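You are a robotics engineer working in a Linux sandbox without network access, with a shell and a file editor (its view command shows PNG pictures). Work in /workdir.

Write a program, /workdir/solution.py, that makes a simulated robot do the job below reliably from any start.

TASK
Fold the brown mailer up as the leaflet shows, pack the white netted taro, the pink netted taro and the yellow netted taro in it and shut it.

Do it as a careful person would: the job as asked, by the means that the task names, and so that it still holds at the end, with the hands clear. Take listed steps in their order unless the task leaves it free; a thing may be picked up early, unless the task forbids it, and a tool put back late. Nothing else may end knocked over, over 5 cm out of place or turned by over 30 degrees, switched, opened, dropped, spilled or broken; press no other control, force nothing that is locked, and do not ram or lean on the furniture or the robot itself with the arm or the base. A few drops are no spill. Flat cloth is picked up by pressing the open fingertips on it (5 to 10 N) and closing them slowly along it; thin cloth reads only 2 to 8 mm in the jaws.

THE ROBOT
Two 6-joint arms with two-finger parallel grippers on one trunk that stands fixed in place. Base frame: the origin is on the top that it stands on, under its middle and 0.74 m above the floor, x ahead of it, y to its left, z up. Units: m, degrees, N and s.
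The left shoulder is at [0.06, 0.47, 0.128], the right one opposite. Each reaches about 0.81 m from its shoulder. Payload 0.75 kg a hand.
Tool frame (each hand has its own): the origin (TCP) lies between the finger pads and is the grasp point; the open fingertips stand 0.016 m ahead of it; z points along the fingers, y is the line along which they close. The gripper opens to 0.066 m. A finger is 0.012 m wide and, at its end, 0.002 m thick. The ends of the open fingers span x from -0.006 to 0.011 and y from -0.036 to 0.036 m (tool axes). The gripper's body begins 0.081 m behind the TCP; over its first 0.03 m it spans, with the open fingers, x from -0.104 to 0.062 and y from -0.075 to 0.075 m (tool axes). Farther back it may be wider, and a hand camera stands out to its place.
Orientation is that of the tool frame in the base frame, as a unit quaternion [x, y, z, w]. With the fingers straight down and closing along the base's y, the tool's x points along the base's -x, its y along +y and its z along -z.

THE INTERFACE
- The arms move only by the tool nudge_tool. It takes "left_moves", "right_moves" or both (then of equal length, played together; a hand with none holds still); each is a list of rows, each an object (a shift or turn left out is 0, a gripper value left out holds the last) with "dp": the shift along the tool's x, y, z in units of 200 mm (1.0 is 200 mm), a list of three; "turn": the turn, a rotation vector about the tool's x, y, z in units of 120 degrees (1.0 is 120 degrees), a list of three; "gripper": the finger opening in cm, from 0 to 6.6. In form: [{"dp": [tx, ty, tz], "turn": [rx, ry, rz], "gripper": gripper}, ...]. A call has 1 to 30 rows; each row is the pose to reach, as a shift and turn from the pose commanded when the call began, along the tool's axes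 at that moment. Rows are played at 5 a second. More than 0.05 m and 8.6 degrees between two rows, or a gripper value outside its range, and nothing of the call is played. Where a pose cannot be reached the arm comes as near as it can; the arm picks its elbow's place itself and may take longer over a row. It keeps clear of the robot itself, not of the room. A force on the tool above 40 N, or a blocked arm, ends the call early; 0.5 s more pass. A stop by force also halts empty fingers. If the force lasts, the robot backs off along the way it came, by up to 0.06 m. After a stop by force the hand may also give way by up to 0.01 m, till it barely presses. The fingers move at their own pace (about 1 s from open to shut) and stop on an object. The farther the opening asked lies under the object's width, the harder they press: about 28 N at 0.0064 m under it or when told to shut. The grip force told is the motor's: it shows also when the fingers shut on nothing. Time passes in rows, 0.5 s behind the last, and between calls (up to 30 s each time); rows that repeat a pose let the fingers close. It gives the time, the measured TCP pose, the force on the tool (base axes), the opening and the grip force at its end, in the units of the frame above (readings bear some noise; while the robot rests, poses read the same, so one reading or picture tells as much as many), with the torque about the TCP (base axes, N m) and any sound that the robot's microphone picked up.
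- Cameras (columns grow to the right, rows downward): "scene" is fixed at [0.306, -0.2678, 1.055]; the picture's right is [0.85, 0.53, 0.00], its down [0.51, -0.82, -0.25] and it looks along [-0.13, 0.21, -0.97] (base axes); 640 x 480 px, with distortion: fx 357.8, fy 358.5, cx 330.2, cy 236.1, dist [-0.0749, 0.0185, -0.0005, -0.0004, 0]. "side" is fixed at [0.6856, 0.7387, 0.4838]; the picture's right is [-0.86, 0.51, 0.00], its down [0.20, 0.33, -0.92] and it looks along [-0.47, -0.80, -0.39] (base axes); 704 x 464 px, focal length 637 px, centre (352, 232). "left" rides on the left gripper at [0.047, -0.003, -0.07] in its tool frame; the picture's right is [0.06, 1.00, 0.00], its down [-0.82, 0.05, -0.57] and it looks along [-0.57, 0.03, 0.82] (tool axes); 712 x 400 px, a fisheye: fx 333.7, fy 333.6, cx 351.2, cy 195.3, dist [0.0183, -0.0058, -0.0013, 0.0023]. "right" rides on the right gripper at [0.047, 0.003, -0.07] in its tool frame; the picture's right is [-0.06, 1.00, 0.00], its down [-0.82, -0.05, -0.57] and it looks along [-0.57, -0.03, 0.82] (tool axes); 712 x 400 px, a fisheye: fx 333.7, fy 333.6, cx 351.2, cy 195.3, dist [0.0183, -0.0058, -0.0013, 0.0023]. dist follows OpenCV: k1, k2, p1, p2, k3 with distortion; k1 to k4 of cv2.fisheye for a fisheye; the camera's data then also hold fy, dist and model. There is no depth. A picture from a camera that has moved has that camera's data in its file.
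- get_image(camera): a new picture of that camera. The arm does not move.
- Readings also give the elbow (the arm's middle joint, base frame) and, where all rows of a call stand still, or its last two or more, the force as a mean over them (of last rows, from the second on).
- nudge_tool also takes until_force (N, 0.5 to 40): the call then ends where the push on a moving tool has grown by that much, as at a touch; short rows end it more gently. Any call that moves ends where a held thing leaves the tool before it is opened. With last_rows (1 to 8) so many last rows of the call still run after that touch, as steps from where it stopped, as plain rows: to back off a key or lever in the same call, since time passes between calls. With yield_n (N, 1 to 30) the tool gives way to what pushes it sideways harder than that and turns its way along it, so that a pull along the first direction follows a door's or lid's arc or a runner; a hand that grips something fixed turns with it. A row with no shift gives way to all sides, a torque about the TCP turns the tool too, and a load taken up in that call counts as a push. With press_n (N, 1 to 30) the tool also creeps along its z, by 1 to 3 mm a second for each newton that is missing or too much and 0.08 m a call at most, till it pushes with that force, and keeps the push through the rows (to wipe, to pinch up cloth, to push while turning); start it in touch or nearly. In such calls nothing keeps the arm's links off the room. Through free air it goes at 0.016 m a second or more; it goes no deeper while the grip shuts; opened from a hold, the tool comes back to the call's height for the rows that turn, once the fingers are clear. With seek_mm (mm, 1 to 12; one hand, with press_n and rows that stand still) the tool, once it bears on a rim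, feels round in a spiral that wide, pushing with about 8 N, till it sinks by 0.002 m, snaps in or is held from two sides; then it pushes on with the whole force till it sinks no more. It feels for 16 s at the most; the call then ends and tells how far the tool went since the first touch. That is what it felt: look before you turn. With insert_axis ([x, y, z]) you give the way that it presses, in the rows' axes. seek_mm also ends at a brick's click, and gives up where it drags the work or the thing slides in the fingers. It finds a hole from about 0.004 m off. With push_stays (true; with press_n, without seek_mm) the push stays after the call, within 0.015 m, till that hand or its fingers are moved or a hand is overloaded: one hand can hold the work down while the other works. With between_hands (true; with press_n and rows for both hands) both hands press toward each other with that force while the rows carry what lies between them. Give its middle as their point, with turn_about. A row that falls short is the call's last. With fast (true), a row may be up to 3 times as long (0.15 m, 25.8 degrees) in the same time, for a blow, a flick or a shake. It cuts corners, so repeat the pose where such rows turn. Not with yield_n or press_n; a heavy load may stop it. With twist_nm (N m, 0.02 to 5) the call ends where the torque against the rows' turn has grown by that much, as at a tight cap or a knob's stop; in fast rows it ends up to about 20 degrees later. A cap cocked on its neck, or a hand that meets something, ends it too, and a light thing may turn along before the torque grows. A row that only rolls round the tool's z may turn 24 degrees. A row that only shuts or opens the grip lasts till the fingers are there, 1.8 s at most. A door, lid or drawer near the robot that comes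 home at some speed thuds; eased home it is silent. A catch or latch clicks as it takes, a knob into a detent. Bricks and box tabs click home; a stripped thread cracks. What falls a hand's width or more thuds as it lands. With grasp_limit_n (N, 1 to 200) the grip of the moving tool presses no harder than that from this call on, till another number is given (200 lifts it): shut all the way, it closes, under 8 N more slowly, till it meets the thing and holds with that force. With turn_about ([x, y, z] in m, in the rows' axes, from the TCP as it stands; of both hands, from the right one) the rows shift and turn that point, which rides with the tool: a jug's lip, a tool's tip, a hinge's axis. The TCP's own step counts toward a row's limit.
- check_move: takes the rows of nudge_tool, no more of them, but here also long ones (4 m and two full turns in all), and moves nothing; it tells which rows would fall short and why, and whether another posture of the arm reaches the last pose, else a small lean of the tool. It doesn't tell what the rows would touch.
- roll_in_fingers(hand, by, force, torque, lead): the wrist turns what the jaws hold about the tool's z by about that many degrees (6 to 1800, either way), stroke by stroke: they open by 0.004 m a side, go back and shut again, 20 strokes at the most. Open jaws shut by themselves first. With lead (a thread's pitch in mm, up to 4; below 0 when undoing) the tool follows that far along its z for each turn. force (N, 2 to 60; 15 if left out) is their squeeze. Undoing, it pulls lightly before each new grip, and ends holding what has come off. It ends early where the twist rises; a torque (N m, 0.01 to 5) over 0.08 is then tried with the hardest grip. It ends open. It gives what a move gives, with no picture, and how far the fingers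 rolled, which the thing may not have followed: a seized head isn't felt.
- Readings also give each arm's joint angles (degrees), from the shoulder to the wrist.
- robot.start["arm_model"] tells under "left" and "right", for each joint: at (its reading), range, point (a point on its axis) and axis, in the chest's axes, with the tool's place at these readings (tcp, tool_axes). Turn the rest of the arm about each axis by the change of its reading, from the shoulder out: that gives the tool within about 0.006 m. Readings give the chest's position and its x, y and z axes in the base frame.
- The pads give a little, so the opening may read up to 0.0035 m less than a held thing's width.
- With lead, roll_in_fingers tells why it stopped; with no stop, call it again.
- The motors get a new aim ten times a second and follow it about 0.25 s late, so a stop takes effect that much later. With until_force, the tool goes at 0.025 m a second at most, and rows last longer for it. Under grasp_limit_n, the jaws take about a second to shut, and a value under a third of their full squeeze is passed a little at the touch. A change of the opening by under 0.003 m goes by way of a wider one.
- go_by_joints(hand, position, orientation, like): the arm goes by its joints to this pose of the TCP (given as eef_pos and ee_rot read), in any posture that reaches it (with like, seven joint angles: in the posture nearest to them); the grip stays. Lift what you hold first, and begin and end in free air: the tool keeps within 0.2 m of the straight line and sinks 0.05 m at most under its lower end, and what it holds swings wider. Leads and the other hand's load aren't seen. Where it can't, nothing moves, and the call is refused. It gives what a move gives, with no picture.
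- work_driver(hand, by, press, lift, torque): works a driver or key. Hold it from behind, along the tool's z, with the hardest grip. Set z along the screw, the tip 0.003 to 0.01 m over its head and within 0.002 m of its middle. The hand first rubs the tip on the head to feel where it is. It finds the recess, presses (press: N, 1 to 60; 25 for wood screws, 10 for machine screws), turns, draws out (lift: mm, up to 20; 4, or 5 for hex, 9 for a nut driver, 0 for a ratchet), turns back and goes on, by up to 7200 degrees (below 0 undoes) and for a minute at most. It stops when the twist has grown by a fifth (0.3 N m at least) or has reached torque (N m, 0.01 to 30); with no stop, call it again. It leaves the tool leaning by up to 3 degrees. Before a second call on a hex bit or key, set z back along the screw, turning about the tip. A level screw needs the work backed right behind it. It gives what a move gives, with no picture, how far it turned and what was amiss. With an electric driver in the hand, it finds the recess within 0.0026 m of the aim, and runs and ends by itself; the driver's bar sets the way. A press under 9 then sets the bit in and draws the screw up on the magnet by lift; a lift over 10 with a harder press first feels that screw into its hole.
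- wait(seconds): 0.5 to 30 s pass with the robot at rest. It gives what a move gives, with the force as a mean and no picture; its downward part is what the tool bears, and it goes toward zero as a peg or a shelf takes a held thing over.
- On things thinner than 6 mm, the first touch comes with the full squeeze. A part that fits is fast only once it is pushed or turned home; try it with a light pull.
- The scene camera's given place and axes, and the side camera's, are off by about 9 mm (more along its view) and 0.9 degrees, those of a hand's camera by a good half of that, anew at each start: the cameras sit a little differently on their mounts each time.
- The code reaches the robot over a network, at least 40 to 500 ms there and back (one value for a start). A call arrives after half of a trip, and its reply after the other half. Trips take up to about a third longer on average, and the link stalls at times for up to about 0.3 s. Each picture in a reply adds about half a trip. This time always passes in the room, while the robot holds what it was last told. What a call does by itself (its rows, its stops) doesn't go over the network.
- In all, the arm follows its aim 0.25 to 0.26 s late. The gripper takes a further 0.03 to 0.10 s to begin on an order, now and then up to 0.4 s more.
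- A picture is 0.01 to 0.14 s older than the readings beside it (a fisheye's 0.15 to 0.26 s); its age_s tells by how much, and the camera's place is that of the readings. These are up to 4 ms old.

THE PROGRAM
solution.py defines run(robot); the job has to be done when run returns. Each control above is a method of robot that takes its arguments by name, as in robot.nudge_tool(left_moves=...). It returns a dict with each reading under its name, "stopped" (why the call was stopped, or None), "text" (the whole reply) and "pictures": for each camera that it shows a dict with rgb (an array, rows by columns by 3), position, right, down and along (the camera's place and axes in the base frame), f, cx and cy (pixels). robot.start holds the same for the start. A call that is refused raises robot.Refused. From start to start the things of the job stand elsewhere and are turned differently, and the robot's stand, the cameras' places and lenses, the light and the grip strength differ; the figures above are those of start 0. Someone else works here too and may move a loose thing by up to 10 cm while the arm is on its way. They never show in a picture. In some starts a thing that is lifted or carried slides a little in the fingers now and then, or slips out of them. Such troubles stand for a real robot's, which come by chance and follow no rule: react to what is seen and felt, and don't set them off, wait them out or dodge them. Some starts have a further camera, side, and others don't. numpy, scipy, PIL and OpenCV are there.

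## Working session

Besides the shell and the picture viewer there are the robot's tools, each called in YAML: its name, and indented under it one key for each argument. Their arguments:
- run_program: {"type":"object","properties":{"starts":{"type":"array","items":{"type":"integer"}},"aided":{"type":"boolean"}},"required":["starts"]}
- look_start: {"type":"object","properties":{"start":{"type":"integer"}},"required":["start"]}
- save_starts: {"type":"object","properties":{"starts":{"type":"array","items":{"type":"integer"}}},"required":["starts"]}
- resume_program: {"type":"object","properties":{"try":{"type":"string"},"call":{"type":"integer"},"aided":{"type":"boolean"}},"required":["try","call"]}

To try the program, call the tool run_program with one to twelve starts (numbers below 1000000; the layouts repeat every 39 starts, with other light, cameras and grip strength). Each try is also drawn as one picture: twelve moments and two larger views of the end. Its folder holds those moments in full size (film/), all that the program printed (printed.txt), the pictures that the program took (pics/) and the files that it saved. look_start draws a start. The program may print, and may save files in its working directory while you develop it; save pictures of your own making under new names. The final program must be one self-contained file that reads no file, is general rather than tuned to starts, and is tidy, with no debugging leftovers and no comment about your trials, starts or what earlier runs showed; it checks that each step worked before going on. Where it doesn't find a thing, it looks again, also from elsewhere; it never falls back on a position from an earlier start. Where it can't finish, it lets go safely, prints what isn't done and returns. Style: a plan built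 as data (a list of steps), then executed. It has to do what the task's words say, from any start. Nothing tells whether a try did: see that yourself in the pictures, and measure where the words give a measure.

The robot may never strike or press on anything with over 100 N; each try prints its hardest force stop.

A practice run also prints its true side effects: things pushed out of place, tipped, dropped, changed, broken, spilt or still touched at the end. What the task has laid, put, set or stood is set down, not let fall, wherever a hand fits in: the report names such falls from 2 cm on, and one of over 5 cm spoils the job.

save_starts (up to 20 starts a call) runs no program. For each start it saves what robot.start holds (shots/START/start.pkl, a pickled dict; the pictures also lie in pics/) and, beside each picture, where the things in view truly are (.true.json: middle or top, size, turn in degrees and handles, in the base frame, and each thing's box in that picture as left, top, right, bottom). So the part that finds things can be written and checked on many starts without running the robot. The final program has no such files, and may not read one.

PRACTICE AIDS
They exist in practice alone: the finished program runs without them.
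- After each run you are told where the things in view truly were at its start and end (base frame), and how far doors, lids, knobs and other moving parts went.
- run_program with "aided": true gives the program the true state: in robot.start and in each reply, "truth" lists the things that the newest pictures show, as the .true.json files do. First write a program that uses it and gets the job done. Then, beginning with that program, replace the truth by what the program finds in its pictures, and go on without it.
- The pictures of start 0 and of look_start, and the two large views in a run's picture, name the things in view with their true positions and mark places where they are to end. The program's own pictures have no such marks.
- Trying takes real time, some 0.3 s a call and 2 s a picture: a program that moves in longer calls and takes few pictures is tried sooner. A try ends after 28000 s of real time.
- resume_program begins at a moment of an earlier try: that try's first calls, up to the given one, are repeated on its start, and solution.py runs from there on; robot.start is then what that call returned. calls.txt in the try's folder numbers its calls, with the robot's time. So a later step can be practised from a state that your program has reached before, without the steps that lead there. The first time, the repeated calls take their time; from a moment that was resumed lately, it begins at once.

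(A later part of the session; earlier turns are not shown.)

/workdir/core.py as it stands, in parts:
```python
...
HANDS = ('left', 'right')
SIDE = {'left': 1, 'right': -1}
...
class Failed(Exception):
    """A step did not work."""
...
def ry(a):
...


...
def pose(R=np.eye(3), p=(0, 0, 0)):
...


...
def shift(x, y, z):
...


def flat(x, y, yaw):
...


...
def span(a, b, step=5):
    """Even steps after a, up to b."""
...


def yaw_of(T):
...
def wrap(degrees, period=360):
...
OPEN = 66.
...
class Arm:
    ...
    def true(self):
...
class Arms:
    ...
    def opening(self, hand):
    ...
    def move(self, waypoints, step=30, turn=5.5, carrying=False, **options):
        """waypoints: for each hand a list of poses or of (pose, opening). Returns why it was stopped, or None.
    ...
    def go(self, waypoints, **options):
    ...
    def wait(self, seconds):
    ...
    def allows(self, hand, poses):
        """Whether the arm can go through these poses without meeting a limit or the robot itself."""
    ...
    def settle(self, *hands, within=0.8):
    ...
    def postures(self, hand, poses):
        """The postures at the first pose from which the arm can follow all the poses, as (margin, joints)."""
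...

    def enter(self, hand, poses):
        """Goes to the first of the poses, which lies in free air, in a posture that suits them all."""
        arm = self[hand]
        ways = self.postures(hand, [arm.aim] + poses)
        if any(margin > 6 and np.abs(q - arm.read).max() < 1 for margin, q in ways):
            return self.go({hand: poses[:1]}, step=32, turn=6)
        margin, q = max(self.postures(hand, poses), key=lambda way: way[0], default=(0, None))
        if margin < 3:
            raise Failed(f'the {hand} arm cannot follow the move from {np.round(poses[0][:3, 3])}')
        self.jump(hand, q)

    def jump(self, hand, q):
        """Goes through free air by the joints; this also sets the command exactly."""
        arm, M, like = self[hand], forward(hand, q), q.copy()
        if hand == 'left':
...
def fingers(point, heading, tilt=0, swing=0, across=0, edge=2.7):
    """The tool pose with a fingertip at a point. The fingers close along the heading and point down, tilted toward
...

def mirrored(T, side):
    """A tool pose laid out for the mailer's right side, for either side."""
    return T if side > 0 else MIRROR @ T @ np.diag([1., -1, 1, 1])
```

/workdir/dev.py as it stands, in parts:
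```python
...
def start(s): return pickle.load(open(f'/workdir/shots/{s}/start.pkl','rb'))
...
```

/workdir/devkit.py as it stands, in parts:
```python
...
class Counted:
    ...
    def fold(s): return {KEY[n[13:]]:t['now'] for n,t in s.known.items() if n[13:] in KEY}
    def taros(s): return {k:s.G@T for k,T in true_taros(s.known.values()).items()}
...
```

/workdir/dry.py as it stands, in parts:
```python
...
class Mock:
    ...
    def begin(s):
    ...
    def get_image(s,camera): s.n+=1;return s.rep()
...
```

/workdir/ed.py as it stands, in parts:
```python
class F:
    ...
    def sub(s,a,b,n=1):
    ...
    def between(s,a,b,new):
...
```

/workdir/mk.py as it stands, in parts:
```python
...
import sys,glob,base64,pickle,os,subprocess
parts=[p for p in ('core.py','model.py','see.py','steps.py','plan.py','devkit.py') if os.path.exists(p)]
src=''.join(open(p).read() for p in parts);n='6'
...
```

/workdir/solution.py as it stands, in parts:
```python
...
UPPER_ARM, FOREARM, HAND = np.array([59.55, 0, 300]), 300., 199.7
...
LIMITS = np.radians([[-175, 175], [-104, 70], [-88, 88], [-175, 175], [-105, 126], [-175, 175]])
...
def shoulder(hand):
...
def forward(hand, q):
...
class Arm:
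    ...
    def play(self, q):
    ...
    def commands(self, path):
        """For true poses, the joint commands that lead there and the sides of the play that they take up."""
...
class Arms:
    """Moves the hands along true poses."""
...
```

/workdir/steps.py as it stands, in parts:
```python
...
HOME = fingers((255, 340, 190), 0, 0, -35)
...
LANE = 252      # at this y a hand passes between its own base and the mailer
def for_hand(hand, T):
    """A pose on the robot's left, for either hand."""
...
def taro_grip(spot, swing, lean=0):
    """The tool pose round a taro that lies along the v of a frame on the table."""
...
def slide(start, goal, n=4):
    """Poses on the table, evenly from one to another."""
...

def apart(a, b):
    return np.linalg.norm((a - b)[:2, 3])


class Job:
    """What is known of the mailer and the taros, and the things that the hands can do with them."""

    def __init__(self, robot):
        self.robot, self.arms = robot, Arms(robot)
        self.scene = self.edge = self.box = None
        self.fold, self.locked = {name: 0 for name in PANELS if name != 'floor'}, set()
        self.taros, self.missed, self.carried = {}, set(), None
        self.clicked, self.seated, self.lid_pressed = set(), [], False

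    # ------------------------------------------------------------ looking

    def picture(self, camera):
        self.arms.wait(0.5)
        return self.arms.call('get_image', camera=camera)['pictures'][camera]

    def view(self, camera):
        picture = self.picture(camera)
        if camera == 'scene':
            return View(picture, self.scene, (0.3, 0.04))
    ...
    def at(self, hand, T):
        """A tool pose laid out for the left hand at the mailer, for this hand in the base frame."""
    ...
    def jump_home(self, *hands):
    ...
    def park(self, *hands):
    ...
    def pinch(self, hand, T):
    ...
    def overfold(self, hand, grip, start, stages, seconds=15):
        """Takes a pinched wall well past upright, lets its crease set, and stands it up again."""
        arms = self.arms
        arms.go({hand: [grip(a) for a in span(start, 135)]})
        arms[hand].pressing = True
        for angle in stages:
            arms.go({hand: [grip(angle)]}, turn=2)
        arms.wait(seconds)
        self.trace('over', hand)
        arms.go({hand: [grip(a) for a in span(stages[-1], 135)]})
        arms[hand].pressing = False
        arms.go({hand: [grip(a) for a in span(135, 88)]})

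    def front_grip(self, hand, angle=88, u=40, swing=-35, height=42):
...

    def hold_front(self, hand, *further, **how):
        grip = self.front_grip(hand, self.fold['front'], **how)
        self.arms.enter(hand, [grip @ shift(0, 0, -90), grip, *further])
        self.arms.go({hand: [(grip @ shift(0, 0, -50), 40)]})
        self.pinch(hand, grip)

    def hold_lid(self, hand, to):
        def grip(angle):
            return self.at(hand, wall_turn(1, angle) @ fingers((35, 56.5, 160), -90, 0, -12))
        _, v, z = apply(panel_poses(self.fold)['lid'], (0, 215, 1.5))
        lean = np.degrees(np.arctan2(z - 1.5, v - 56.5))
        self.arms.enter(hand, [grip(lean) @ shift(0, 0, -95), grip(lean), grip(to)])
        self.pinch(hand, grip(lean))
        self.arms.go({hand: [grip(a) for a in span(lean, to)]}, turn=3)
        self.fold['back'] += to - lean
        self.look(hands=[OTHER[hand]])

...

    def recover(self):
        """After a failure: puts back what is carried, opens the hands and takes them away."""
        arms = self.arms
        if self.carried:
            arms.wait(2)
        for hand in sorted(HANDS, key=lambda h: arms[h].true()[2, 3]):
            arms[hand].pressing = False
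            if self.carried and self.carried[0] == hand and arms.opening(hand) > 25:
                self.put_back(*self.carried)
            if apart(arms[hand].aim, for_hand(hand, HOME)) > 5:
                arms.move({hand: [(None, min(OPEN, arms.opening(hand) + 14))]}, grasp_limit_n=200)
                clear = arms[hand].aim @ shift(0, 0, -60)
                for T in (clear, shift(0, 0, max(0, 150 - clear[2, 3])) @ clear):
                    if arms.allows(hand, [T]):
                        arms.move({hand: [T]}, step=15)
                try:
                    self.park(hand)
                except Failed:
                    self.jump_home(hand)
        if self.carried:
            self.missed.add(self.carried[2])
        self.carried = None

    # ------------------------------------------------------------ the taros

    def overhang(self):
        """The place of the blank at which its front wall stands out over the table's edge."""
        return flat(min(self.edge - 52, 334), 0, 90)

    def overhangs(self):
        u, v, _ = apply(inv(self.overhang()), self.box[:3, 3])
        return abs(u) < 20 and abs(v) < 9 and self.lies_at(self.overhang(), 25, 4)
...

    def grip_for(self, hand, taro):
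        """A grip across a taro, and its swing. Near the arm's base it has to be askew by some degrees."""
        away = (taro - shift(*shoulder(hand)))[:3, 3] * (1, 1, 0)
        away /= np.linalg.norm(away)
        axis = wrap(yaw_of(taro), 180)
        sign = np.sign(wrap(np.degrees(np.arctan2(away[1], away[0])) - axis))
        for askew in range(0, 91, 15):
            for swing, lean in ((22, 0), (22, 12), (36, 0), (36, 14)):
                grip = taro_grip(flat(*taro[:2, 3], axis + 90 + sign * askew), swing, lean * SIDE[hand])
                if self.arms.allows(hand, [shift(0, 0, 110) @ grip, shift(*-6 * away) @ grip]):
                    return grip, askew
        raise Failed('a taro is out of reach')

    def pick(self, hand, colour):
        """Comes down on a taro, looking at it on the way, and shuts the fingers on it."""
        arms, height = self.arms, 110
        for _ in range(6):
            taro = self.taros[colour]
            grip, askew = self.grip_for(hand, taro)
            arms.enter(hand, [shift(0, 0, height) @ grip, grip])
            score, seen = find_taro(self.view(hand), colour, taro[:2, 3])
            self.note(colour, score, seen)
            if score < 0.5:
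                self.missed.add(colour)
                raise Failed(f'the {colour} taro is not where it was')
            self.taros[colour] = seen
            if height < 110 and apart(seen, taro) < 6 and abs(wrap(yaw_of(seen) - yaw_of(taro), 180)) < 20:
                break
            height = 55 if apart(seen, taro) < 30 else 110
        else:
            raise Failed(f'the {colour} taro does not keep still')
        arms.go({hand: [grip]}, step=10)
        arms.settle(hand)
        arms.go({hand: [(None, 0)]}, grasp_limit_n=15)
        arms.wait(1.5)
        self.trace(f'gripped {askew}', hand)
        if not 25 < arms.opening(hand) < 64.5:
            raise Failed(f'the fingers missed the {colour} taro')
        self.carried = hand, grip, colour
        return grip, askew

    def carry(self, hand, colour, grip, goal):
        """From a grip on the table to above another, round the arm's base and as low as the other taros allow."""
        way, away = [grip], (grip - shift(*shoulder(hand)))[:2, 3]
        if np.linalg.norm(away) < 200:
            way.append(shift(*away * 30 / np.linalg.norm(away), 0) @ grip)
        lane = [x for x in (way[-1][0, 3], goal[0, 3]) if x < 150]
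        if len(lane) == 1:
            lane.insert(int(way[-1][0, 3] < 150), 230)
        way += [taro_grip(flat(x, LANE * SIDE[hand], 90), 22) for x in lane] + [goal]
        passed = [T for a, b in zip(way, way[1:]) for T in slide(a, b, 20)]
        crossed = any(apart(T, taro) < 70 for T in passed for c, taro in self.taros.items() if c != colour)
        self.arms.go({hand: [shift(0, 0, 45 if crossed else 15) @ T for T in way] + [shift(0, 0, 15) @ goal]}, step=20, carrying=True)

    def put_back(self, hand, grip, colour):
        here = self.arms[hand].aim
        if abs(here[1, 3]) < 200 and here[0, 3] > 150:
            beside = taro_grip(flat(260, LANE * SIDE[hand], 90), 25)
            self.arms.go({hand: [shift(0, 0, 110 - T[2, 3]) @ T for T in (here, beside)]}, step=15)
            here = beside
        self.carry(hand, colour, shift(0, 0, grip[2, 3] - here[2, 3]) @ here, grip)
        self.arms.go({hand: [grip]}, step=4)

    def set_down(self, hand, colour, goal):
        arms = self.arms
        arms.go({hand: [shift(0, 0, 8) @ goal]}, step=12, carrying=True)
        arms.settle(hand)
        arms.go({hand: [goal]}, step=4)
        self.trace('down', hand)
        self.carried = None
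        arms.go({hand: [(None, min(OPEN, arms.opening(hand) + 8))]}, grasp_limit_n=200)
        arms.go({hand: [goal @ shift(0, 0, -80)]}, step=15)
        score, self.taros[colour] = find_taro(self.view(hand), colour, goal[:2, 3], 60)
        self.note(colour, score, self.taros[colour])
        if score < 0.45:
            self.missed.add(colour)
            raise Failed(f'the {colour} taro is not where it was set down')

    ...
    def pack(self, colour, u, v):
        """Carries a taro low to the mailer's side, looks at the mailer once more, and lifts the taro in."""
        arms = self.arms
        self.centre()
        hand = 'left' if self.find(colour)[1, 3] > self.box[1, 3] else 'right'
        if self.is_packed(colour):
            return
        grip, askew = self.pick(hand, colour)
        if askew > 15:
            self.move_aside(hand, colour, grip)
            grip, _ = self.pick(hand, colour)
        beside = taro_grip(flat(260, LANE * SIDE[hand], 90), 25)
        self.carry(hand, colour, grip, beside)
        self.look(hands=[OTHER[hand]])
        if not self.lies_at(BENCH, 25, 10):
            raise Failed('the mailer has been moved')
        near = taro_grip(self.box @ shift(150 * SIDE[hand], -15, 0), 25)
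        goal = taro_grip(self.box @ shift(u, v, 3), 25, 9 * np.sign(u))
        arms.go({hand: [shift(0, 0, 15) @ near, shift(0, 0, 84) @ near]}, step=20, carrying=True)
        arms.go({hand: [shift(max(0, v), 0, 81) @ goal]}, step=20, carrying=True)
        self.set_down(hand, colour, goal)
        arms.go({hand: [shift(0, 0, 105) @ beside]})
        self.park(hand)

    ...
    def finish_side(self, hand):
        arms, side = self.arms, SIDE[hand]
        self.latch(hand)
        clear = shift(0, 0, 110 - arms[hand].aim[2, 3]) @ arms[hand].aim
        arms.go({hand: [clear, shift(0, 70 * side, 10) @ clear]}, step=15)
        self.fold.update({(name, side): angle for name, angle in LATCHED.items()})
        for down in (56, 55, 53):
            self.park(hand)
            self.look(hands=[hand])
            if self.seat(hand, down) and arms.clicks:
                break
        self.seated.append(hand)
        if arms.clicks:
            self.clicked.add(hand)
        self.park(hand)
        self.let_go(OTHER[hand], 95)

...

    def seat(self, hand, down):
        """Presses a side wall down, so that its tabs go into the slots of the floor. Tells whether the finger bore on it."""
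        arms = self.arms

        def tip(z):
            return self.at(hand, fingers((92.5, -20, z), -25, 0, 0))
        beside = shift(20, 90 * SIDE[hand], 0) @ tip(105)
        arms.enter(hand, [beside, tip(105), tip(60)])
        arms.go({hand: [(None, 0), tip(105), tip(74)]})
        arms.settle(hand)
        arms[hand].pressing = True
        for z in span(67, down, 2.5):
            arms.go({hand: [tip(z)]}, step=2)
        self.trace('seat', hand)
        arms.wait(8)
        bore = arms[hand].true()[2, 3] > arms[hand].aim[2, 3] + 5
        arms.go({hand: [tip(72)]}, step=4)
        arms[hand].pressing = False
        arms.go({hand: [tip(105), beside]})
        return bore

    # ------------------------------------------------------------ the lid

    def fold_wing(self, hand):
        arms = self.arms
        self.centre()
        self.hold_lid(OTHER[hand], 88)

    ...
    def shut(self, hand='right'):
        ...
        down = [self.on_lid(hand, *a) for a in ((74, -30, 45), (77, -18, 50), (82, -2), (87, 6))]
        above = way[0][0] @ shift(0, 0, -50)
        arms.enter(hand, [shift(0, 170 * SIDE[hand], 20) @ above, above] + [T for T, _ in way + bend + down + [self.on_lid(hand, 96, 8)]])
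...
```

View /workdir/v/a.png

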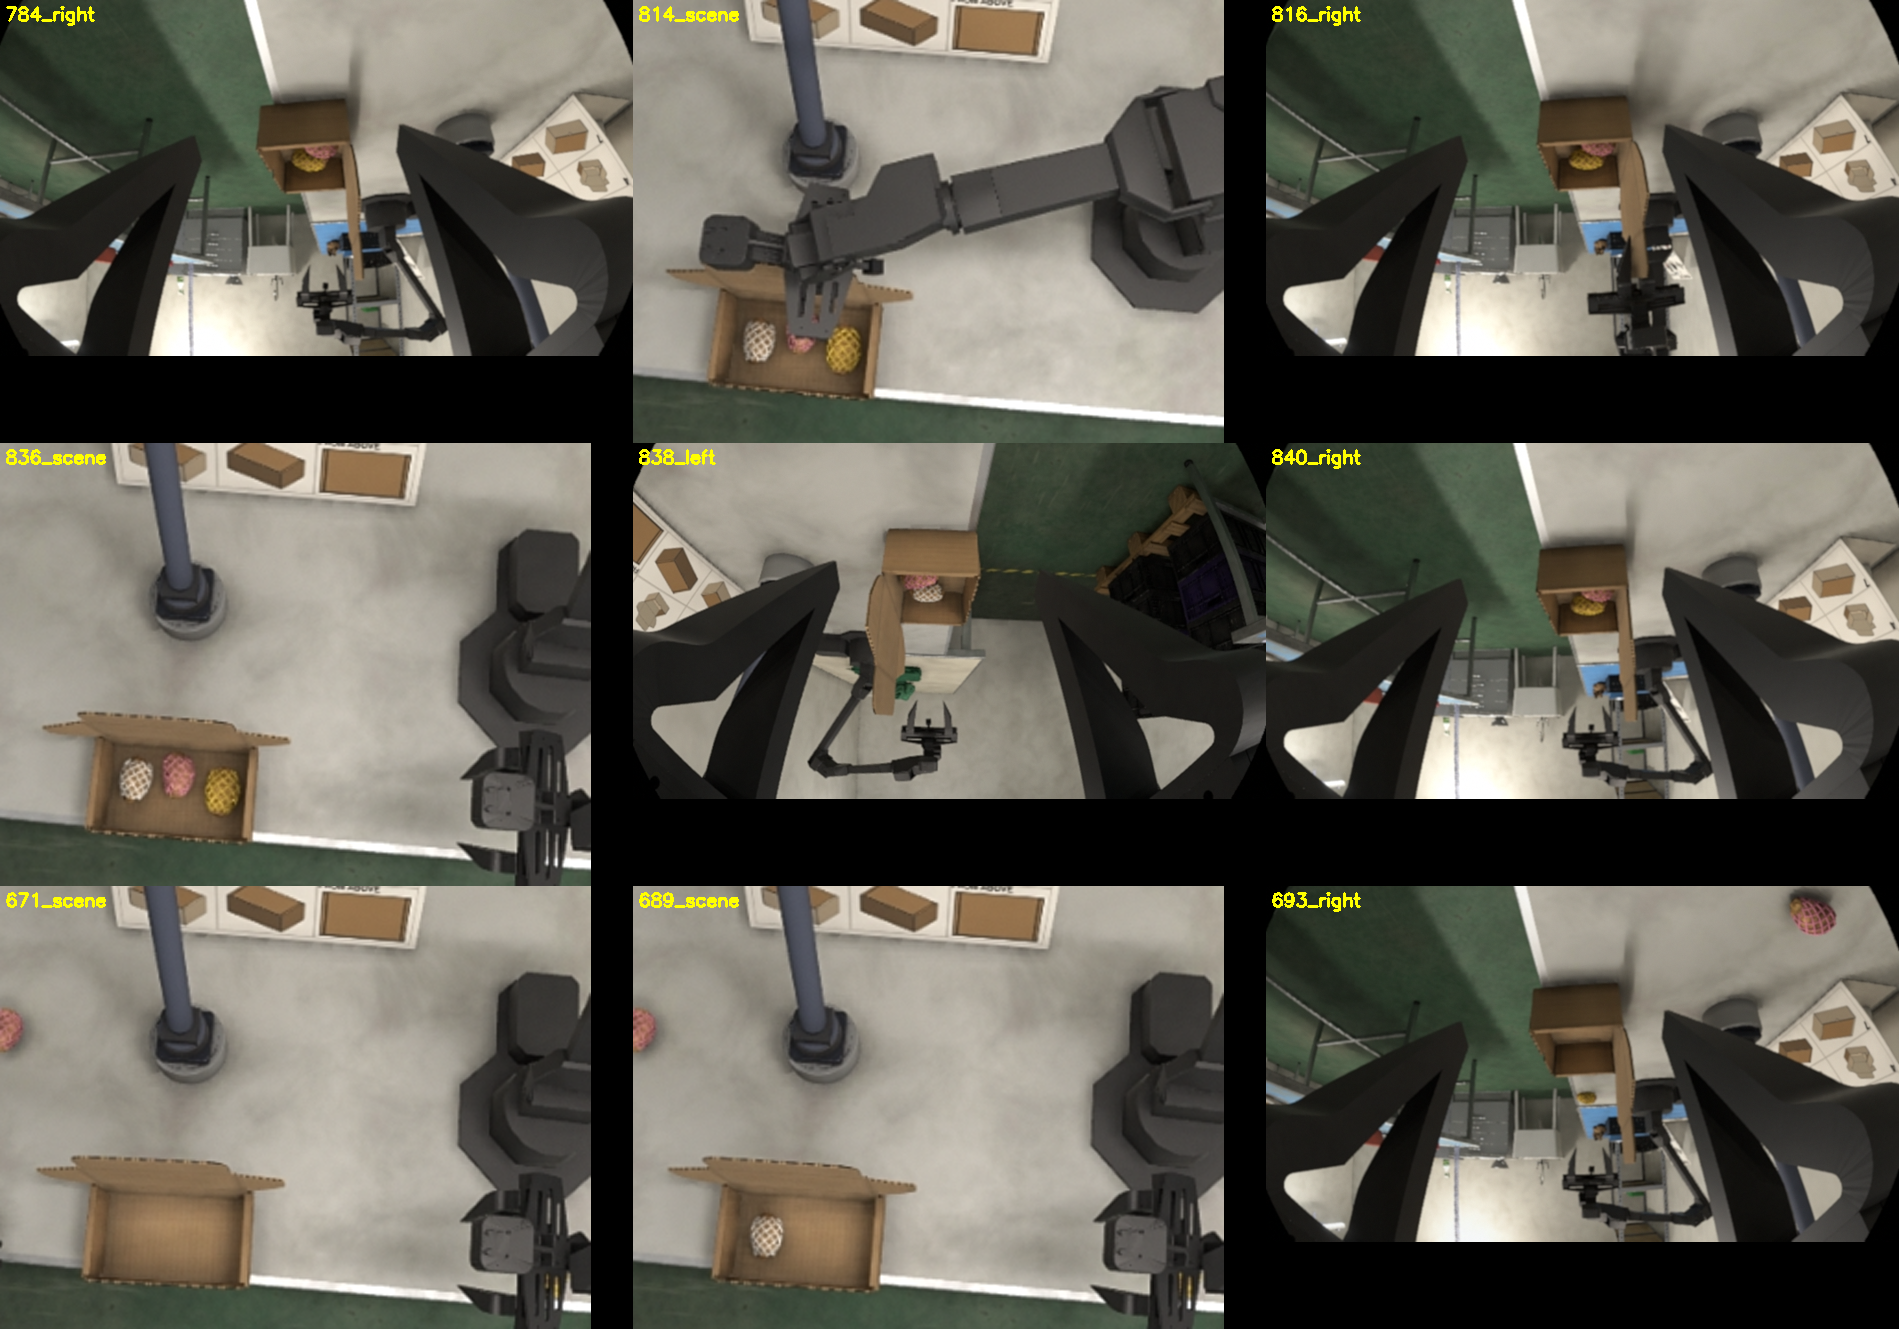

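```bash
cd /workdir && sed -n '768,786p;803,826p' runs/054_start110/calls.txt | awk '{printf "%s %s %s; ",$1,$2,$4}'; echo; echo; sed -n '915,975p' runs/054_start112/calls.txt | awk '{printf "%s %s %s; ",$1,$2,substr($4,1,5)}'; ls runs/054_start112/pics | grep png | sort -n | tail -n 18 | tr '\n' ' '
```

```text
768 1206.2 nudge_tool; 769 1207.0 nudge_tool; 770 1208.1 wait; 771 1208.2 get_image; 772 1209.4 wait; 773 1209.5 get_image; 774 1214.2 go_by_joints; 775 1215.2 nudge_tool; 776 1216.2 nudge_tool; 777 1216.3 check_move; 778 1217.7 nudge_tool; 779 1217.8 check_move; 780 1218.8 nudge_tool; 781 1221.6 go_by_joints; 782 1222.9 nudge_tool; 783 1223.8 go_by_joints; 784 1225.1 nudge_tool; 785 1225.2 check_move; 786 1226.6 nudge_tool; 803 1248.5 nudge_tool; 804 1249.8 nudge_tool; 805 1251.1 nudge_tool; 806 1252.7 nudge_tool; 807 1254.1 nudge_tool; 808 1255.3 nudge_tool; 809 1257.9 nudge_tool; 810 1259.2 nudge_tool; 811 1260.0 go_by_joints; 812 1261.1 wait; 813 1261.2 get_image; 814 1262.5 wait; 815 1262.6 get_image; 816 1263.8 wait; 817 1263.9 get_image; 818 1269.2 nudge_tool; 819 1270.6 nudge_tool; 820 1271.4 nudge_tool; 821 1272.2 nudge_tool; 822 1273.0 nudge_tool; 823 1274.3 nudge_tool; 824 1275.1 nudge_tool; 825 1275.9 nudge_tool; 826 1277.0 wait; 

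915 1471.8 get_i; 916 1479.2 nudge; 917 1480.5 nudge; 918 1481.6 nudge; 919 1482.4 nudge; 920 1483.4 nudge; 921 1484.1 nudge; 922 1484.9 nudge; 923 1485.8 nudge; 924 1490.4 nudge; 925 1495.9 wait; 926 1498.3 nudge; 927 1499.1 nudge; 928 1500.3 nudge; 929 1502.9 nudge; 930 1504.2 nudge; 931 1504.9 go_by; 932 1506.0 wait; 933 1506.0 get_i; 934 1507.3 wait; 935 1507.3 get_i; 936 1508.6 wait; 937 1508.6 get_i; 938 1517.0 nudge; 939 1518.8 nudge; 940 1519.6 nudge; 941 1519.7 check; 942 1519.7 check; 943 1523.0 nudge; 944 1523.7 nudge; 945 1524.5 go_by; 946 1525.6 wait; 947 1525.6 get_i; 948 1526.8 wait; 949 1526.9 get_i; 950 1528.1 wait; 951 1528.2 get_i; 952 1534.3 nudge; 953 1536.7 nudge; 954 1537.5 nudge; 955 1538.2 nudge; 956 1543.3 nudge; 957 1544.3 wait; 958 1544.4 get_i; 959 1545.6 wait; 960 1545.7 get_i; 961 1554.0 nudge; 962 1555.6 nudge; 963 1556.8 nudge; 964 1557.6 nudge; 965 1558.3 nudge; 966 1559.1 nudge; 967 1560.3 nudge; 968 1561.0 nudge; 969 1561.8 nudge; 970 1562.6 nudge; 971 1563.8 nudge; 972 1564.5 nudge; 973 1565.5 nudge; 974 1566.3 nudge; 975 1567.4 nudge; 925_left.png 927_right.png 936_scene.png 938_left.png 957_scene.png 959_left.png 961_right.png 979_scene.png 981_left.png 983_right.png 993_scene.png 995_left.png 997_right.png 1004_scene.png 1006_left.png 1061_scene.png 1063_left.png 1065_right.png 
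```

```bash
cd /workdir && cat > e25.py <<'E'
def run(robot):
    import collections,inspect
    W=collections.defaultdict(lambda:[0,999,None])
    send=Arms.send
    def s2(A,paths,options):
        where='>'.join([f.function+(':%d'%f.lineno if f.function not in('enter','park','pinch') else '') for f in inspect.stack(0) if f.filename=='solution.py' and f.function not in('g','go','move','run','play','call','act','carry_out','went_well','<lambda>','s2','settle')][::-1][-2:])
        for h,path in paths.items():
            for T,g,q,w in A[h].commands(path):
                M=forward(h,q);d=np.linalg.norm(M[:3,3]-M[:3,2]*HAND-shoulder(h));m=np.degrees(np.minimum(q-LIMITS[:,0],LIMITS[:,1]-q))
                e=W[where,h];e[0]=max(e[0],d)
                if m.min()<e[1]: e[1]=m.min();e[2]=int(m.argmin())
        return send(A,paths,options)
    Arms.send=s2
    play(begin(robot))
    for k,e in W.items():
        if e[0]>572 or e[1]<12: print(k,round(e[0]),round(e[1]),e[2],file=sys.stderr)
E
python mk.py e25.py && OMP_NUM_THREADS=1 timeout 280 python dry.py 29 2>&1 | grep -v "^jump\|^!!" | cut -c1-200; cp final_v1.py solution.py
```

```text
('hold_front:907>enter', 'right') 579 29 1
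('pack:1096>set_down:1046', 'right') 581 17 4
('pack:1096>set_down:1046', 'left') 581 17 4
('shut:1469', 'right') 580 19 1
dry ok 467 calls 1050 s
```

```bash
cd /workdir && cat > t46.py <<'E'
import glob,re
for f in sorted(glob.glob('runs/05[0-3]_start*/log.txt')):
    st={};row=[]
    for l in open(f):
        if l.startswith('== '):
            k=int(l.split()[1]);s='-' if k<18 else '+'
        for a,b in re.findall(r' ([ti][+-])=(-?\d+)',l): st[a]=int(b)
        m=re.match(r'\[(top|opened|seat) #\d+\] (d\(.*?\))( t\d)?.*?(e\(.*?\)) (F\(.*?\))',l)
        if m:
            if m[1]=='top': row.append(f"\n{f[5:8]}/{f[14:16]}{s} top {st.get('t'+s)}/{st.get('i'+s)} {m[2]}{m[4]}")
            elif m[1]=='opened': row.append(f"op {st.get('t'+s)}")
            else: row.append(f"seat {st.get('t'+s)} {m[2]}{m[3] or ''} {m[4]}{m[5]}")
        if l.startswith('END'):
            d=eval(l[4:l.index('}')+1]);row.append(f"END {d['t-']} {d['t+']}")
    print(*row,end='')
E
python t46.py | cut -c1-130
```

```text
op 57 seat 38 d(-0 -5 1) e(7 -0 11)F(4 1 14) seat 38 d(-0 -5 1) e(7 1 13)F(3 1 17) op 59 seat 40 d(1 1 -1) e(6 0 10)F(4 -1 14) sea
051/0/- top 91/17 d(2 -2 1)e(2 0 -1) op 82 seat 90 d(-0 -3 1) e(3 -1 9)F(-1 -0 14) 
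051/0/- top 90/89 d(-2 -4 -1)e(2 1 1) op 90 seat 90 d(1 -2 0) e(-1 -1 9)F(1 0 17) END 92 92
051/10- top 71/34 d(3 -4 1)e(1 -1 3) op 79 seat 79 d(1 -3 1) e(-0 -1 10)F(-3 2 15) 
051/10- top 79/98 d(-1 -6 -0)e(1 2 -2) op 79 seat 79 d(-0 -5 -0) t1 e(-0 1 9)F(3 2 19)
051/11- top 98/12 d(-1 -1 0)e(-2 1 -2) op 80 seat 90 d(-1 0 -0) e(1 -1 9)F(-1 1 16) 
051/11- top 90/90 d(-2 -3 -1)e(-1 0 0) op 90 seat 90 d(1 -3 0) e(-2 1 9)F(3 0 17)
051/12- top 100/12 d(5 -5 0)e(0 1 -1) op 81 seat 92 d(-1 -4 -1) e(3 -1 9)F(0 -0 15) 
051/12- top 92/88 d(-0 -3 -1)e(0 1 -2) op 92 seat 92 d(2 -3 -1) e(-0 1 9)F(3 1 16) END 92 90
051/2/- top 91/26 d(-0 -1 1)e(-2 1 -3) 
051/2/- top 80/99 d(-3 -4 -2)e(1 1 1)
051/21- top 98/12 d(0 -1 0)e(-1 1 -2) op 82 seat 92 d(-1 -1 -0) e(2 -1 8)F(0 1 15) 
051/21- top 92/88 d(-3 -3 -1)e(-2 1 -0) op 92 seat 92 d(-1 -4 -0) e(-3 -0 9)F(-1 1 15)
051/29- top 91/9 d(0 1 1)e(2 -0 1) op 79 seat 87 d(-1 1 1) e(2 2 9)F(-0 0 14) 
051/29- top 87/94 d(-1 -4 -1)e(2 1 1) op 87 seat 87 d(1 -3 -1) e(-3 1 9)F(1 -1 15) END 88 92END 1 0
051/30- top 98/18 d(2 -4 1)e(-0 0 -3) op 80 seat 94 d(-1 -4 0) e(1 -1 9)F(-2 1 16) 
051/30- top 94/86 d(-1 -5 -1)e(-1 1 -1) op 94 seat 94 d(3 -3 -0) e(0 0 9)F(2 1 14)
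051/4/- top 96/15 d(0 -3 0)e(-1 0 -2) op 81 seat 94 d(-1 -3 -0) e(2 0 9)F(-1 2 17) 
051/4/- top 94/87 d(-1 -3 -1)e(2 1 1) op 94 seat 94 d(-0 -3 -0) e(-2 1 9)F(2 -0 16)
051/8/- top 99/14 d(3 -4 1)e(-1 1 -2) op 80 seat 92 d(-1 -3 -0) e(2 -0 9)F(-2 1 17) 
051/8/- top 92/88 d(-4 -4 -1)e(0 1 1) op 92 seat 92 d(2 -3 -0) e(-0 -0 9)F(1 -1 16) END 91 92
051/9/- top 98/17 d(0 -2 1)e(-2 0 -3) op 78 seat 90 d(-1 -2 1) e(1 -1 9)F(0 1 15) 
051/9/- top 90/91 d(-6 -0 -1)e(0 1 1) op 90 seat 90 d(-3 -0 -1) e(-3 -0 9)F(1 0 16)
052/43- top 92/7 d(-0 -2 0)e(0 -1 2) op 78 seat 90 d(-1 -1 0) e(2 -1 9)F(-1 -0 15) 
052/43+ top None/None d(2 -6 -1)e(-1 2 3) 
052/43+ top 34/None d(-2 -7 -0)e(-2 -0 0) 
052/43+ top 34/None d(-1 -3 -0)e(-2 1 0) 
052/43+ top 38/None d(-0 2 -0)e(-1 0 0) END 90 38
052/52- top 98/12 d(2 -0 0)e(-1 1 -1) op 78 seat 89 d(3 -3 -1) t3 e(3 -2 11)F(1 -0 16) 
052/52+ top 98/8 d(-3 -6 -1)e(-2 -1 -1) op 83 seat 90 d(1 -4 -1) e(-0 0 9)F(2 0 17) seat 90 d(1 -4 -1) e(-1 -1 12)F(3 2 20) op 90 
052/53- top 98/12 d(1 4 1)e(-1 2 -2) op 78 seat 94 d(-2 1 0) e(1 1 8)F(-1 1 16) 
052/53+ top None/None d(1 -2 -1)e(-0 -0 1) 
052/53+ top 98/9 d(-5 -8 -2)e(-2 0 0) op 79 seat 89 d(1 -9 0) e(-1 1 10)F(-0 -1 14) END 92 88
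052/54- top 98/12 d(2 -2 1)e(-1 1 -2) op 81 seat 91 d(1 -0 1) e(2 -0 9)F(-2 1 17) 
052/54+ top 96/8 d(-1 -2 -1)e(1 0 1) op 85 seat 94 d(1 -1 -1) e(-1 0 9)F(1 -0 16) END 91 93
052/56- top 95/9 d(1 -1 1)e(1 -1 0) op 84 seat 92 d(-1 -1 1) e(3 1 9)F(-2 0 14) 
052/56+ top 96/7 d(-1 -4 -1)e(-3 0 0) op 84 seat 94 d(3 -3 -0) e(-0 -0 8)F(2 2 16) END 93 93
052/57- top 97/13 d(0 -1 1)e(-0 1 -2) op 80 seat 91 d(-1 -0 0) e(3 0 9)F(-1 -0 14) 
052/57+ top 97/8 d(-3 -1 -1)e(1 1 1) op 81 seat 94 d(-0 -0 -0) e(-2 0 9)F(-1 1 16) END 91 92
052/59- top 92/16 d(-1 -3 1)e(1 1 -2) op 79 seat 79 d(-5 -2 1) e(2 1 1)F(2 -1 3) 
052/59+ top 97/8 d(-3 -8 -1)e(1 1 1) op 79 seat 89 d(-1 -7 -0) e(-2 -1 9)F(0 -0 15) END 80 88
052/61- top 91/13 d(2 -1 1)e(-2 1 1) op 80 seat 92 d(-1 0 1) e(2 -1 8)F(-2 1 16) 
052/61+ top 95/9 d(-4 -6 -3)e(-1 1 0) op 80 seat 93 d(1 -7 -1) e(-2 1 8)F(2 1 17) END 92 91
053/62- top 93/18 d(1 0 1)e(-2 1 -1) op 80 seat 92 d(0 0 0) e(3 2 9)F(-1 -1 14) 
053/62+ top 97/8 d(-1 0 -1)e(2 1 1) op 82 seat 87 d(-1 -1 -0) e(-1 -1 9)F(4 2 18) END 92 88
053/63- top 93/8 d(1 0 1)e(-0 1 1) op 78 seat 92 d(-0 0 0) e(3 2 8)F(-1 1 15) 
053/63+ top 98/11 d(-1 -0 -1)e(0 0 -1) op 80 seat 94 d(-0 5 0) t4 e(-3 -1 12)F(1 1 17) END 91 92
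053/64- top 95/8 d(1 -0 1)e(-2 -1 1) op 82 seat 90 d(3 -0 -0) t3 e(4 -1 11)F(-1 1 18) 
053/64+ top 98/8 d(-2 -3 -1)e(-0 1 -0) op 83 seat 92 d(0 4 0) t4 e(-4 1 10)F(1 0 15) END 90 93
053/65- top 93/3 d(25 2 1)e(3 -2 3) 
053/65- top 94/10 d(1 3 0)e(-0 1 1) op 78 seat 90 d(1 -1 -0) e(3 -1 9)F(0 0 15) 
053/65+ top None/None d(-24 -2 -0)e(-2 -1 -1) 
053/65+ top 98/14 d(-0 -1 -1)e(2 1 -2) op 80 seat 84 d(-3 2 -0) t4 e(-3 -3 12)F(2 1 17) END 88 84
053/66- top 93/8 d(-1 1 0)e(0 1 1) op 81 seat 91 d(-0 -1 0) e(2 -0 9)F(-1 2 17) 
053/66+ top 93/8 d(-1 -4 -1)e(-0 -0 2) op 80 seat 86 d(-1 -1 1) t3 e(-1 -2 11)F(0 2 16) END 90 86
053/67- top 90/20 d(3 -2 0)e(-1 1 1) op 80 seat 88 d(-0 0 -0) e(1 -2 9)F(-1 2 16) 
053/67+ top 99/13 d(-5 -7 -1)e(-0 1 -1) op 79 seat 92 d(-2 -0 0) e(-3 -1 9)F(1 1 17) END 88 91
053/70- top 98/11 d(2 -2 1)e(-1 1 -1) op 81 seat 88 d(-1 -1 -0) e(1 -2 9)F(2 -1 14) 
053/70+ top 97/8 d(-1 -1 0)e(1 1 1) op 84 seat 88 d(-1 -0 -0) e(-1 0 10)F(3 1 16) END 88 89
053/72- top 98/11 d(1 -4 1)e(1 1 -2) op 82 seat 91 d(2 0 -0) e(2 0 9)F(-1 1 16) 
053/72+ top 96/8 d(-1 -3 -0)e(-2 -0 1) op 81 seat 92 d(-1 -0 -0) e(-2 -0 9)F(3 2 17) END 91 92
```

```bash
cd /workdir && cat > solution.py <<'E'
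def run(robot):
    print(robot.start['text'][:1500])
    print(robot.wait(seconds=1)['text'][:900])
    robot.get_image(camera='scene'); robot.get_image(camera='right')
E
```

```text
(no output)
```

resume_program:
  try: "054_start110"
  call: 774
  aided: true

```text
start 110: the program ran to its end; ended at 1210 s after 3 calls; force stops 0; side effects: taro box lid is still touched; picture: runs/055_start110/film.png
truly, at the start (base frame, m): brown mailer middle [0.171, 0.049, 0.002], turned 62.0 degrees; white netted taro middle [0.177, -0.212, 0.017], turned 153.0 degrees; brown mailer inside top [0.168, 0.05, 0.003], turned 62.0 degrees; pink netted taro middle [0.003, -0.231, 0.017], turned 162.0 degrees; yellow netted taro middle [0.208, 0.268, 0.018], turned -135.0 degrees; brown mailer right front ear middle [0.304, 0.113, 0.002], turned to -0.0 degrees (shut 90.0, open 0.0); brown mailer right inner wall middle [0.265, 0.224, 0.002], turned to 0.0 degrees (shut 90.0, open 0.0); brown mailer right wall top middle [0.249, 0.194, 0.002], turned to 0.0 degrees (shut 90.0, open 0.0); brown mailer right outer wall middle [0.232, 0.163, 0.002], turned to -0.0 degrees (shut 90.0, open 0.0); brown mailer left front ear middle [0.191, -0.098, 0.002], turned to -0.0 degrees (shut 90.0, open 0.0); brown mailer front wall middle [0.248, 0.007, 0.002], turned to 0.0 degrees (shut 90.0, open 0.0); brown mailer right back ear middle [0.151, 0.195, 0.002], turned to 0.0 degrees (shut 90.0, open 0.0); brown mailer left outer wall middle [0.11, -0.066, 0.002], turned to -0.0 degrees (shut 90.0, open 0.0); brown mailer left wall top middle [0.093, -0.097, 0.002], turned to 0.0 degrees (shut 90.0, open 0.0); brown mailer left inner wall middle [0.077, -0.127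, 0.002], turned to 0.0 degrees (shut 90.0, open 0.0); brown mailer back wall middle [0.093, 0.09, 0.002], turned to -0.0 degrees (shut 90.0, open 0.0)
truly, at the end (base frame, m): brown mailer middle [0.249, -0.004, 0.002], turned 90.0 degrees; white netted taro middle [0.251, -0.056, 0.021], turned 177.0 degrees; brown mailer inside top [0.245, -0.004, 0.003], turned 90.0 degrees; pink netted taro middle [0.236, -0.003, 0.02], turned -178.0 degrees; yellow netted taro middle [0.256, 0.053, 0.021], turned -178.0 degrees; brown mailer tuck flap middle [0.185, -0.004, 0.202], turned to 0.0 degrees (shut 90.0, open 0.0); brown mailer lid middle [0.188, -0.004, 0.119], turned to -1.1 degrees (shut 90.0, open 0.0); brown mailer right lid wing middle [0.189, 0.107, 0.12], turned to 0.8 degrees (shut 90.0, open 0.0); brown mailer left lid wing middle [0.188, -0.114, 0.12], turned to 0.7 degrees (shut 90.0, open 0.0); brown mailer right wall top middle [0.249, 0.092, 0.065], turned to 93.3 degrees (shut 90.0, open 0.0); brown mailer back wall middle [0.191, -0.004, 0.033], turned to 88.8 degrees (shut 90.0, open 0.0); brown mailer left wall top middle [0.248, -0.099, 0.065], turned to 85.8 degrees (shut 90.0, open 0.0); brown mailer right back ear middle [0.217, 0.092, 0.032], turned to 89.5 degrees (shut 90.0, open 0.0); brown mailer left back ear middle [0.216, -0.099, 0.032], turned to 89.5 degrees (shut 90.0, open 0.0); brown mailer right inner wall middle [0.249, 0.088, 0.033], turned to 86.1 degrees (shut 90.0, open 0.0); brown mailer right outer wall middle [0.249, 0.095, 0.034], turned to 89.6 degrees (shut 90.0, open 0.0)
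truly, parts that move: brown mailer right front ear turns from 90 (shut) to 0 (open) degrees: -0 at the start, -21.7 to 146.5 on the way, 89.5 at the end; brown mailer right inner wall turns from 90 (shut) to 0 (open) degrees: 0 at the start, -0.1 to 104.4 on the way, 86.1 at the end; brown mailer right wall top turns from 90 (shut) to 0 (open) degrees: 0 at the start, 0 to 97.6 on the way, 93.3 at the end; brown mailer right outer wall turns from 90 (shut) to 0 (open) degrees: -0 at the start, -0 to 90.4 on the way, 89.6 at the end; brown mailer left front ear turns from 90 (shut) to 0 (open) degrees: -0 at the start, -21.7 to 136.2 on the way, 89.5 at the end; brown mailer front wall turns from 90 (shut) to 0 (open) degrees: 0 at the start, 0 to 145.8 on the way, 85.6 at the end; brown mailer right back ear turns from 90 (shut) to 0 (open) degrees: 0 at the start, -34.6 to 147.3 on the way, 89.5 at the end; brown mailer left outer wall turns from 90 (shut) to 0 (open) degrees: -0 at the start, -0 to 90.4 on the way, 89.5 at the end
clock: 1208.0
left_eef_pos: [0.1822, 0.0238, 0.1776]
left_ee_rot: [0.702, 0.701, -0.047, 0.118]
left_ft_force: [1.0, 0.5, 11.9]
left_wrist_torque: [0.22, 0.02, -0.03]
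left_opening: 0.0019
left_gripper_force: 33.8
left_joint angles: [75.6, 11.0, 0.0, 86.8, -2.4, 67.9, -14.0]
left_elbow: [0.0882, 0.3586, 0.4124]
right_eef_pos: [0.1643, -0.1972, 0.1524]
right_ee_rot: [0.587, 0.621, 0.356, -0.378]
right_ft_force: [3.8, 1.0, 0.7]
right_wrist_torque: [-0.01, -0.09, 0.14]
right_opening: 0.0659
right_gripper_force: 0.1
right_joint angles: [39.9, -29.2, 0.0, 154.7, 84.5, 45.7, 66.0]
right_elbow: [-0.0123, -0.5326, 0.4185]
chest position: [0.0, -0.0001, 0.1281]
chest axes: [[1.0, 0.0, 0.0001], [0.0, 1.0, 0.0], [-0.0001, 0.0, 1.0]]
clock: 1209.5
left_eef_pos: [0.1821, 0.0238, 0.1776]
left_ee_rot: [0.702, 0.701, -0.047, 0.118]
left_ft_force: [2.2, 0.0, 11.9]
left_mean force: [1.44, -0.08, 11.71]
left_wrist_torque: [0.18, 0.03, 0.0]
left_opening: 0.0019
left_gripper_force: 32.8
left_joint angles: [75.6, 11.0, 0.0, 86.8, -2.4, 67.9, -14.0]
left_elbow: [0.0882, 0.3586, 0.4124]
right_eef_pos: [0.1639, -0.1974, 0.1517]
right_ee_rot: [0.588, 0.621, 0.354, -0.378]
right_ft_force: [3.7, 0.9, -0.5]
right_mean force: [3.57, 1.12, 0.28]
right_wrist_torque: [-0.02, -0.06, 0.08]
right_opening: 0.0659
right_gripper_force: 0.0
right_joint angles: [39.9, -29.2, 0.0, 154.9, 84.6, 45.7, 66.1]
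right_elbow: [-0.0123, -0.5326, 0.4185]
chest position: [0.0, -0.0001, 0.1281]
chest axes: [[1.0, 0.0, 0.0001], [0.0, 1.0, 0.0], [-0.0001, 0.0, 1.0]]
```

```bash
cd /workdir && python - <<'E'
from ed import F
with F('core.py') as f:
    f.sub("""        self.jump(hand, q)

""","""        self.jump(hand, q)
        if self.reply['stopped']:
            raise Failed('a move was stopped: ' + self.reply['stopped'])

""")
    f.sub("""    def enter(self, hand, poses):
""","""    def can_follow(self, hand, poses):
        return any(margin > 6 for margin, _ in self.postures(hand, poses))

    def enter(self, hand, poses):
""")
    f.sub("""def mirrored(T, side):
""","""def drawn_back(T, distance, swing):
    \"\"\"A tool pose swung on about its y and drawn back.\"\"\"
    return T @ pose(ry(np.radians(swing))) @ shift(0, 0, -distance)


def mirrored(T, side):
""")
with F('steps.py') as f:
    f.sub("""def apart(a, b):
    return np.linalg.norm((a - b)[:2, 3])
""","""def apart(a, b):
    return np.linalg.norm((a - b)[:2, 3])


def at_height(T, z):
    return shift(0, 0, z - T[2, 3]) @ T


def beside_bench(hand):
    \"\"\"The grip on the table from which a taro is lifted into the mailer.\"\"\"
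    return taro_grip(flat(260, LANE * SIDE[hand], 90), 25)


def route(hand, grip, goal):
    \"\"\"Grips on the table that lead from one to another, round the arm's base.\"\"\"
    way, away = [grip], (grip - shift(*shoulder(hand)))[:2, 3]
    if np.linalg.norm(away) < 200:
        way.append(shift(*away * 30 / np.linalg.norm(away), 0) @ grip)
    lane = [x for x in (way[-1][0, 3], goal[0, 3]) if x < 150]
    if len(lane) == 1:
        lane.insert(int(way[-1][0, 3] < 150), 230)
    return way + [taro_grip(flat(x, LANE * SIDE[hand], 90), 22) for x in lane] + [goal]
""")
    f.between("    def hold_front(self, hand","    def hold_lid(",'''    def hold_front(self, hand, *further, swing=-35, height=42):
        grip = self.front_grip(hand, self.fold['front'], swing=swing, height=height)
        self.arms.enter(hand, [drawn_back(grip, 92, min(0, -23 - swing)), grip, *further])
        self.arms.go({hand: [(grip @ shift(0, 0, -50), 40)]})
        self.pinch(hand, grip)

''')
    f.between("    def recover(self):","    # ------------------------------------------------------------ the taros",'''    def recover(self):
        """After a failure: puts back what is carried, opens the hands and takes them away."""
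        arms = self.arms
        for hand in HANDS:
            arms[hand].pressing = False
        if self.carried:
            self.put_back(*self.carried)
        for hand in sorted(HANDS, key=lambda h: arms[h].true()[2, 3]):
            if apart(arms[hand].aim, for_hand(hand, HOME)) > 5:
                arms.move({hand: [(None, min(OPEN, arms.opening(hand) + 14))]}, grasp_limit_n=200)
                clear = arms[hand].aim @ shift(0, 0, -60)
                for T in (clear, at_height(clear, max(150, clear[2, 3]))):
                    if arms.allows(hand, [T]):
                        arms.move({hand: [T]}, step=15)
                try:
                    self.park(hand)
                except Failed:
                    self.jump_home(hand)

''')
    f.between("    def grip_for(self, hand, taro):","    def pick(",'''    def grip_for(self, hand, taro):
        """A grip across a taro from which the wrist can carry it off. Near the arm's base it has to be askew."""
        away = (taro - shift(*shoulder(hand)))[:3, 3] * (1, 1, 0)
        away /= np.linalg.norm(away)
        axis = wrap(yaw_of(taro), 180)
        sign = np.sign(wrap(np.degrees(np.arctan2(away[1], away[0])) - axis))
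        for askew in range(0, 91, 15):
            for swing, lean in ((22, 0), (22, 12), (36, 0), (36, 14)):
                grips = [taro_grip(flat(*taro[:2, 3], axis + turn + sign * askew), swing, lean * SIDE[hand]) for turn in (90, 270)]
                grips = [T for T in grips if self.arms.can_follow(hand, [shift(0, 0, 110) @ T, *route(hand, T, beside_bench(hand))])]
                if grips and self.arms.allows(hand, [shift(0, 0, 110) @ grips[0], shift(*-6 * away) @ grips[0]]):
                    return grips[0], askew
        raise Failed('a taro is out of reach')

''')
    f.sub("arms.enter(hand, [shift(0, 0, height) @ grip, grip])","arms.enter(hand, [shift(0, 0, height) @ grip, *route(hand, grip, beside_bench(hand))])")
    f.between("    def carry(self, hand, colour, grip, goal):","    def set_down(",'''    def carry(self, hand, colour, grip, goal):
        """From a grip on the table to above another, as low as the other taros allow."""
        way = route(hand, grip, goal)
        passed = [T for a, b in zip(way, way[1:]) for T in slide(a, b, 20)]
        crossed = any(apart(T, taro) < 70 for T in passed for c, taro in self.taros.items() if c != colour)
        self.arms.go({hand: [shift(0, 0, 45 if crossed else 15) @ T for T in way] + [shift(0, 0, 15) @ goal]}, step=20, carrying=True)

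    def put_back(self, hand, grip, colour):
        """Lowers a taro that is still held: where it was picked up, or else where the hand has got to."""
        arms, self.carried = self.arms, None
        self.missed.add(colour)
        arms.wait(2)
        if arms.opening(hand) < 25:
            return
        try:
            if abs(arms[hand].aim[1, 3]) < 200 and arms[hand].aim[0, 3] > 150:
                arms.go({hand: [at_height(T, 110) for T in (arms[hand].aim, beside_bench(hand))]}, step=15)
            self.carry(hand, colour, at_height(arms[hand].aim, grip[2, 3]), grip)
        except Failed as trouble:
            print(f'The {colour} taro cannot be taken back: {trouble}')
        arms.move({hand: [at_height(arms[hand].aim, grip[2, 3])]}, step=4)

''')
    f.sub("""        arms = self.arms
        arms.go({hand: [shift(0, 0, 8) @ goal]}, step=12, carrying=True)
""","""        arms, above = self.arms, at_height(self.arms[hand].aim, goal[2, 3] + 81)
        arms.go({hand: [shift(0, 0, 8) @ goal]}, step=12, carrying=True)
""")
    f.sub("arms.go({hand: [goal @ shift(0, 0, -80)]}, step=15)","arms.go({hand: [above]}, step=15)")
    f.sub("""        beside = taro_grip(flat(260, LANE * SIDE[hand], 90), 25)
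        self.carry(hand, colour, grip, beside)
""","""        self.carry(hand, colour, grip, beside_bench(hand))
""")
    f.sub("arms.go({hand: [shift(0, 0, 105) @ beside]})","arms.go({hand: [shift(0, 0, 105) @ beside_bench(hand)]})")
    f.sub("clear = shift(0, 0, 110 - arms[hand].aim[2, 3]) @ arms[hand].aim","clear = at_height(arms[hand].aim, 110)")
    f.between("    def seat(self, hand, down):","    # ------------------------------------------------------------ the lid",'''    def seat(self, hand, down):
        """Presses a side wall down, so that its tabs go into the slots of the floor: on its narrow top, and once more
        on that top's inner edge. Tells whether the finger bore on it."""
        arms, bore = self.arms, False

        def tip(z, u=92.5):
            return self.at(hand, fingers((u, -20, z), -25, 0, 0))
        beside = shift(20, 90 * SIDE[hand], 0) @ tip(105)
        arms.enter(hand, [beside, tip(105), tip(60)])
        arms.go({hand: [(None, 0), tip(105)]})
        for u in (93, 88.5):
            arms.go({hand: [tip(74, u)]})
            arms.settle(hand)
            arms[hand].pressing = True
            for z in span(67, down, 2.5):
                arms.go({hand: [tip(z, u)]}, step=2)
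            self.trace('seat', hand)
            arms.wait(8)
            bore |= arms[hand].true()[2, 3] > arms[hand].aim[2, 3] + 5
            arms.go({hand: [tip(72, u)]}, step=4)
            arms[hand].pressing = False
        arms.go({hand: [tip(105), beside]})
        return bore

''')
    f.sub("above = way[0][0] @ shift(0, 0, -50)","above = drawn_back(way[0][0], 53, -12)")
E
cat ed.py; python mk.py e25.py && OMP_NUM_THREADS=1 timeout 280 python dry.py 30 2>&1 | grep -v "^jump" | cut -c1-200
```

```text
class F:
    def __init__(s,p): s.p=p;s.s=open(p).read()
    def sub(s,a,b,n=1):
        assert s.s.count(a)>=1 and (n==0 or s.s.count(a)==1),(s.s.count(a),a)
        s.s=s.s.replace(a,b);return s
    def between(s,a,b,new):
        i=s.s.index(a);j=s.s.index(b,i) if b else len(s.s);s.s=s.s[:i]+new+s.s[j:];return s
    def __enter__(s): return s
    def __exit__(s,e,*a):
        if e is None: open(s.p,'w').write(s.s)
!! 32 raise_front>s2>send apart 463 low -40 
!! 33 raise_front>s2>send apart 464 low -37 
!! 34 raise_front>grip_card>s2>send apart 466 low -28 
!! 35 raise_front>s2>send apart 435 low -18 
!! 52 set_front>overfold>s2>send apart 297 low 7 {('right', 'back')}
!! 469 shut>s2>send apart 208 low 177 {('right', 'tuck')}
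!! 482 shut>s2>send apart 73 low 134 {('right', 'tuck')}
!! 483 shut>s2>send apart 59 low 136 {('right', 'tuck')}
!! 484 shut>hold_lid_down>s2>send apart 53 low 123 {('right', 'lid'), ('right', 'tuck')}
('shut:1498', 'right') 580 19 1
dry ok 493 calls 1102 s
```

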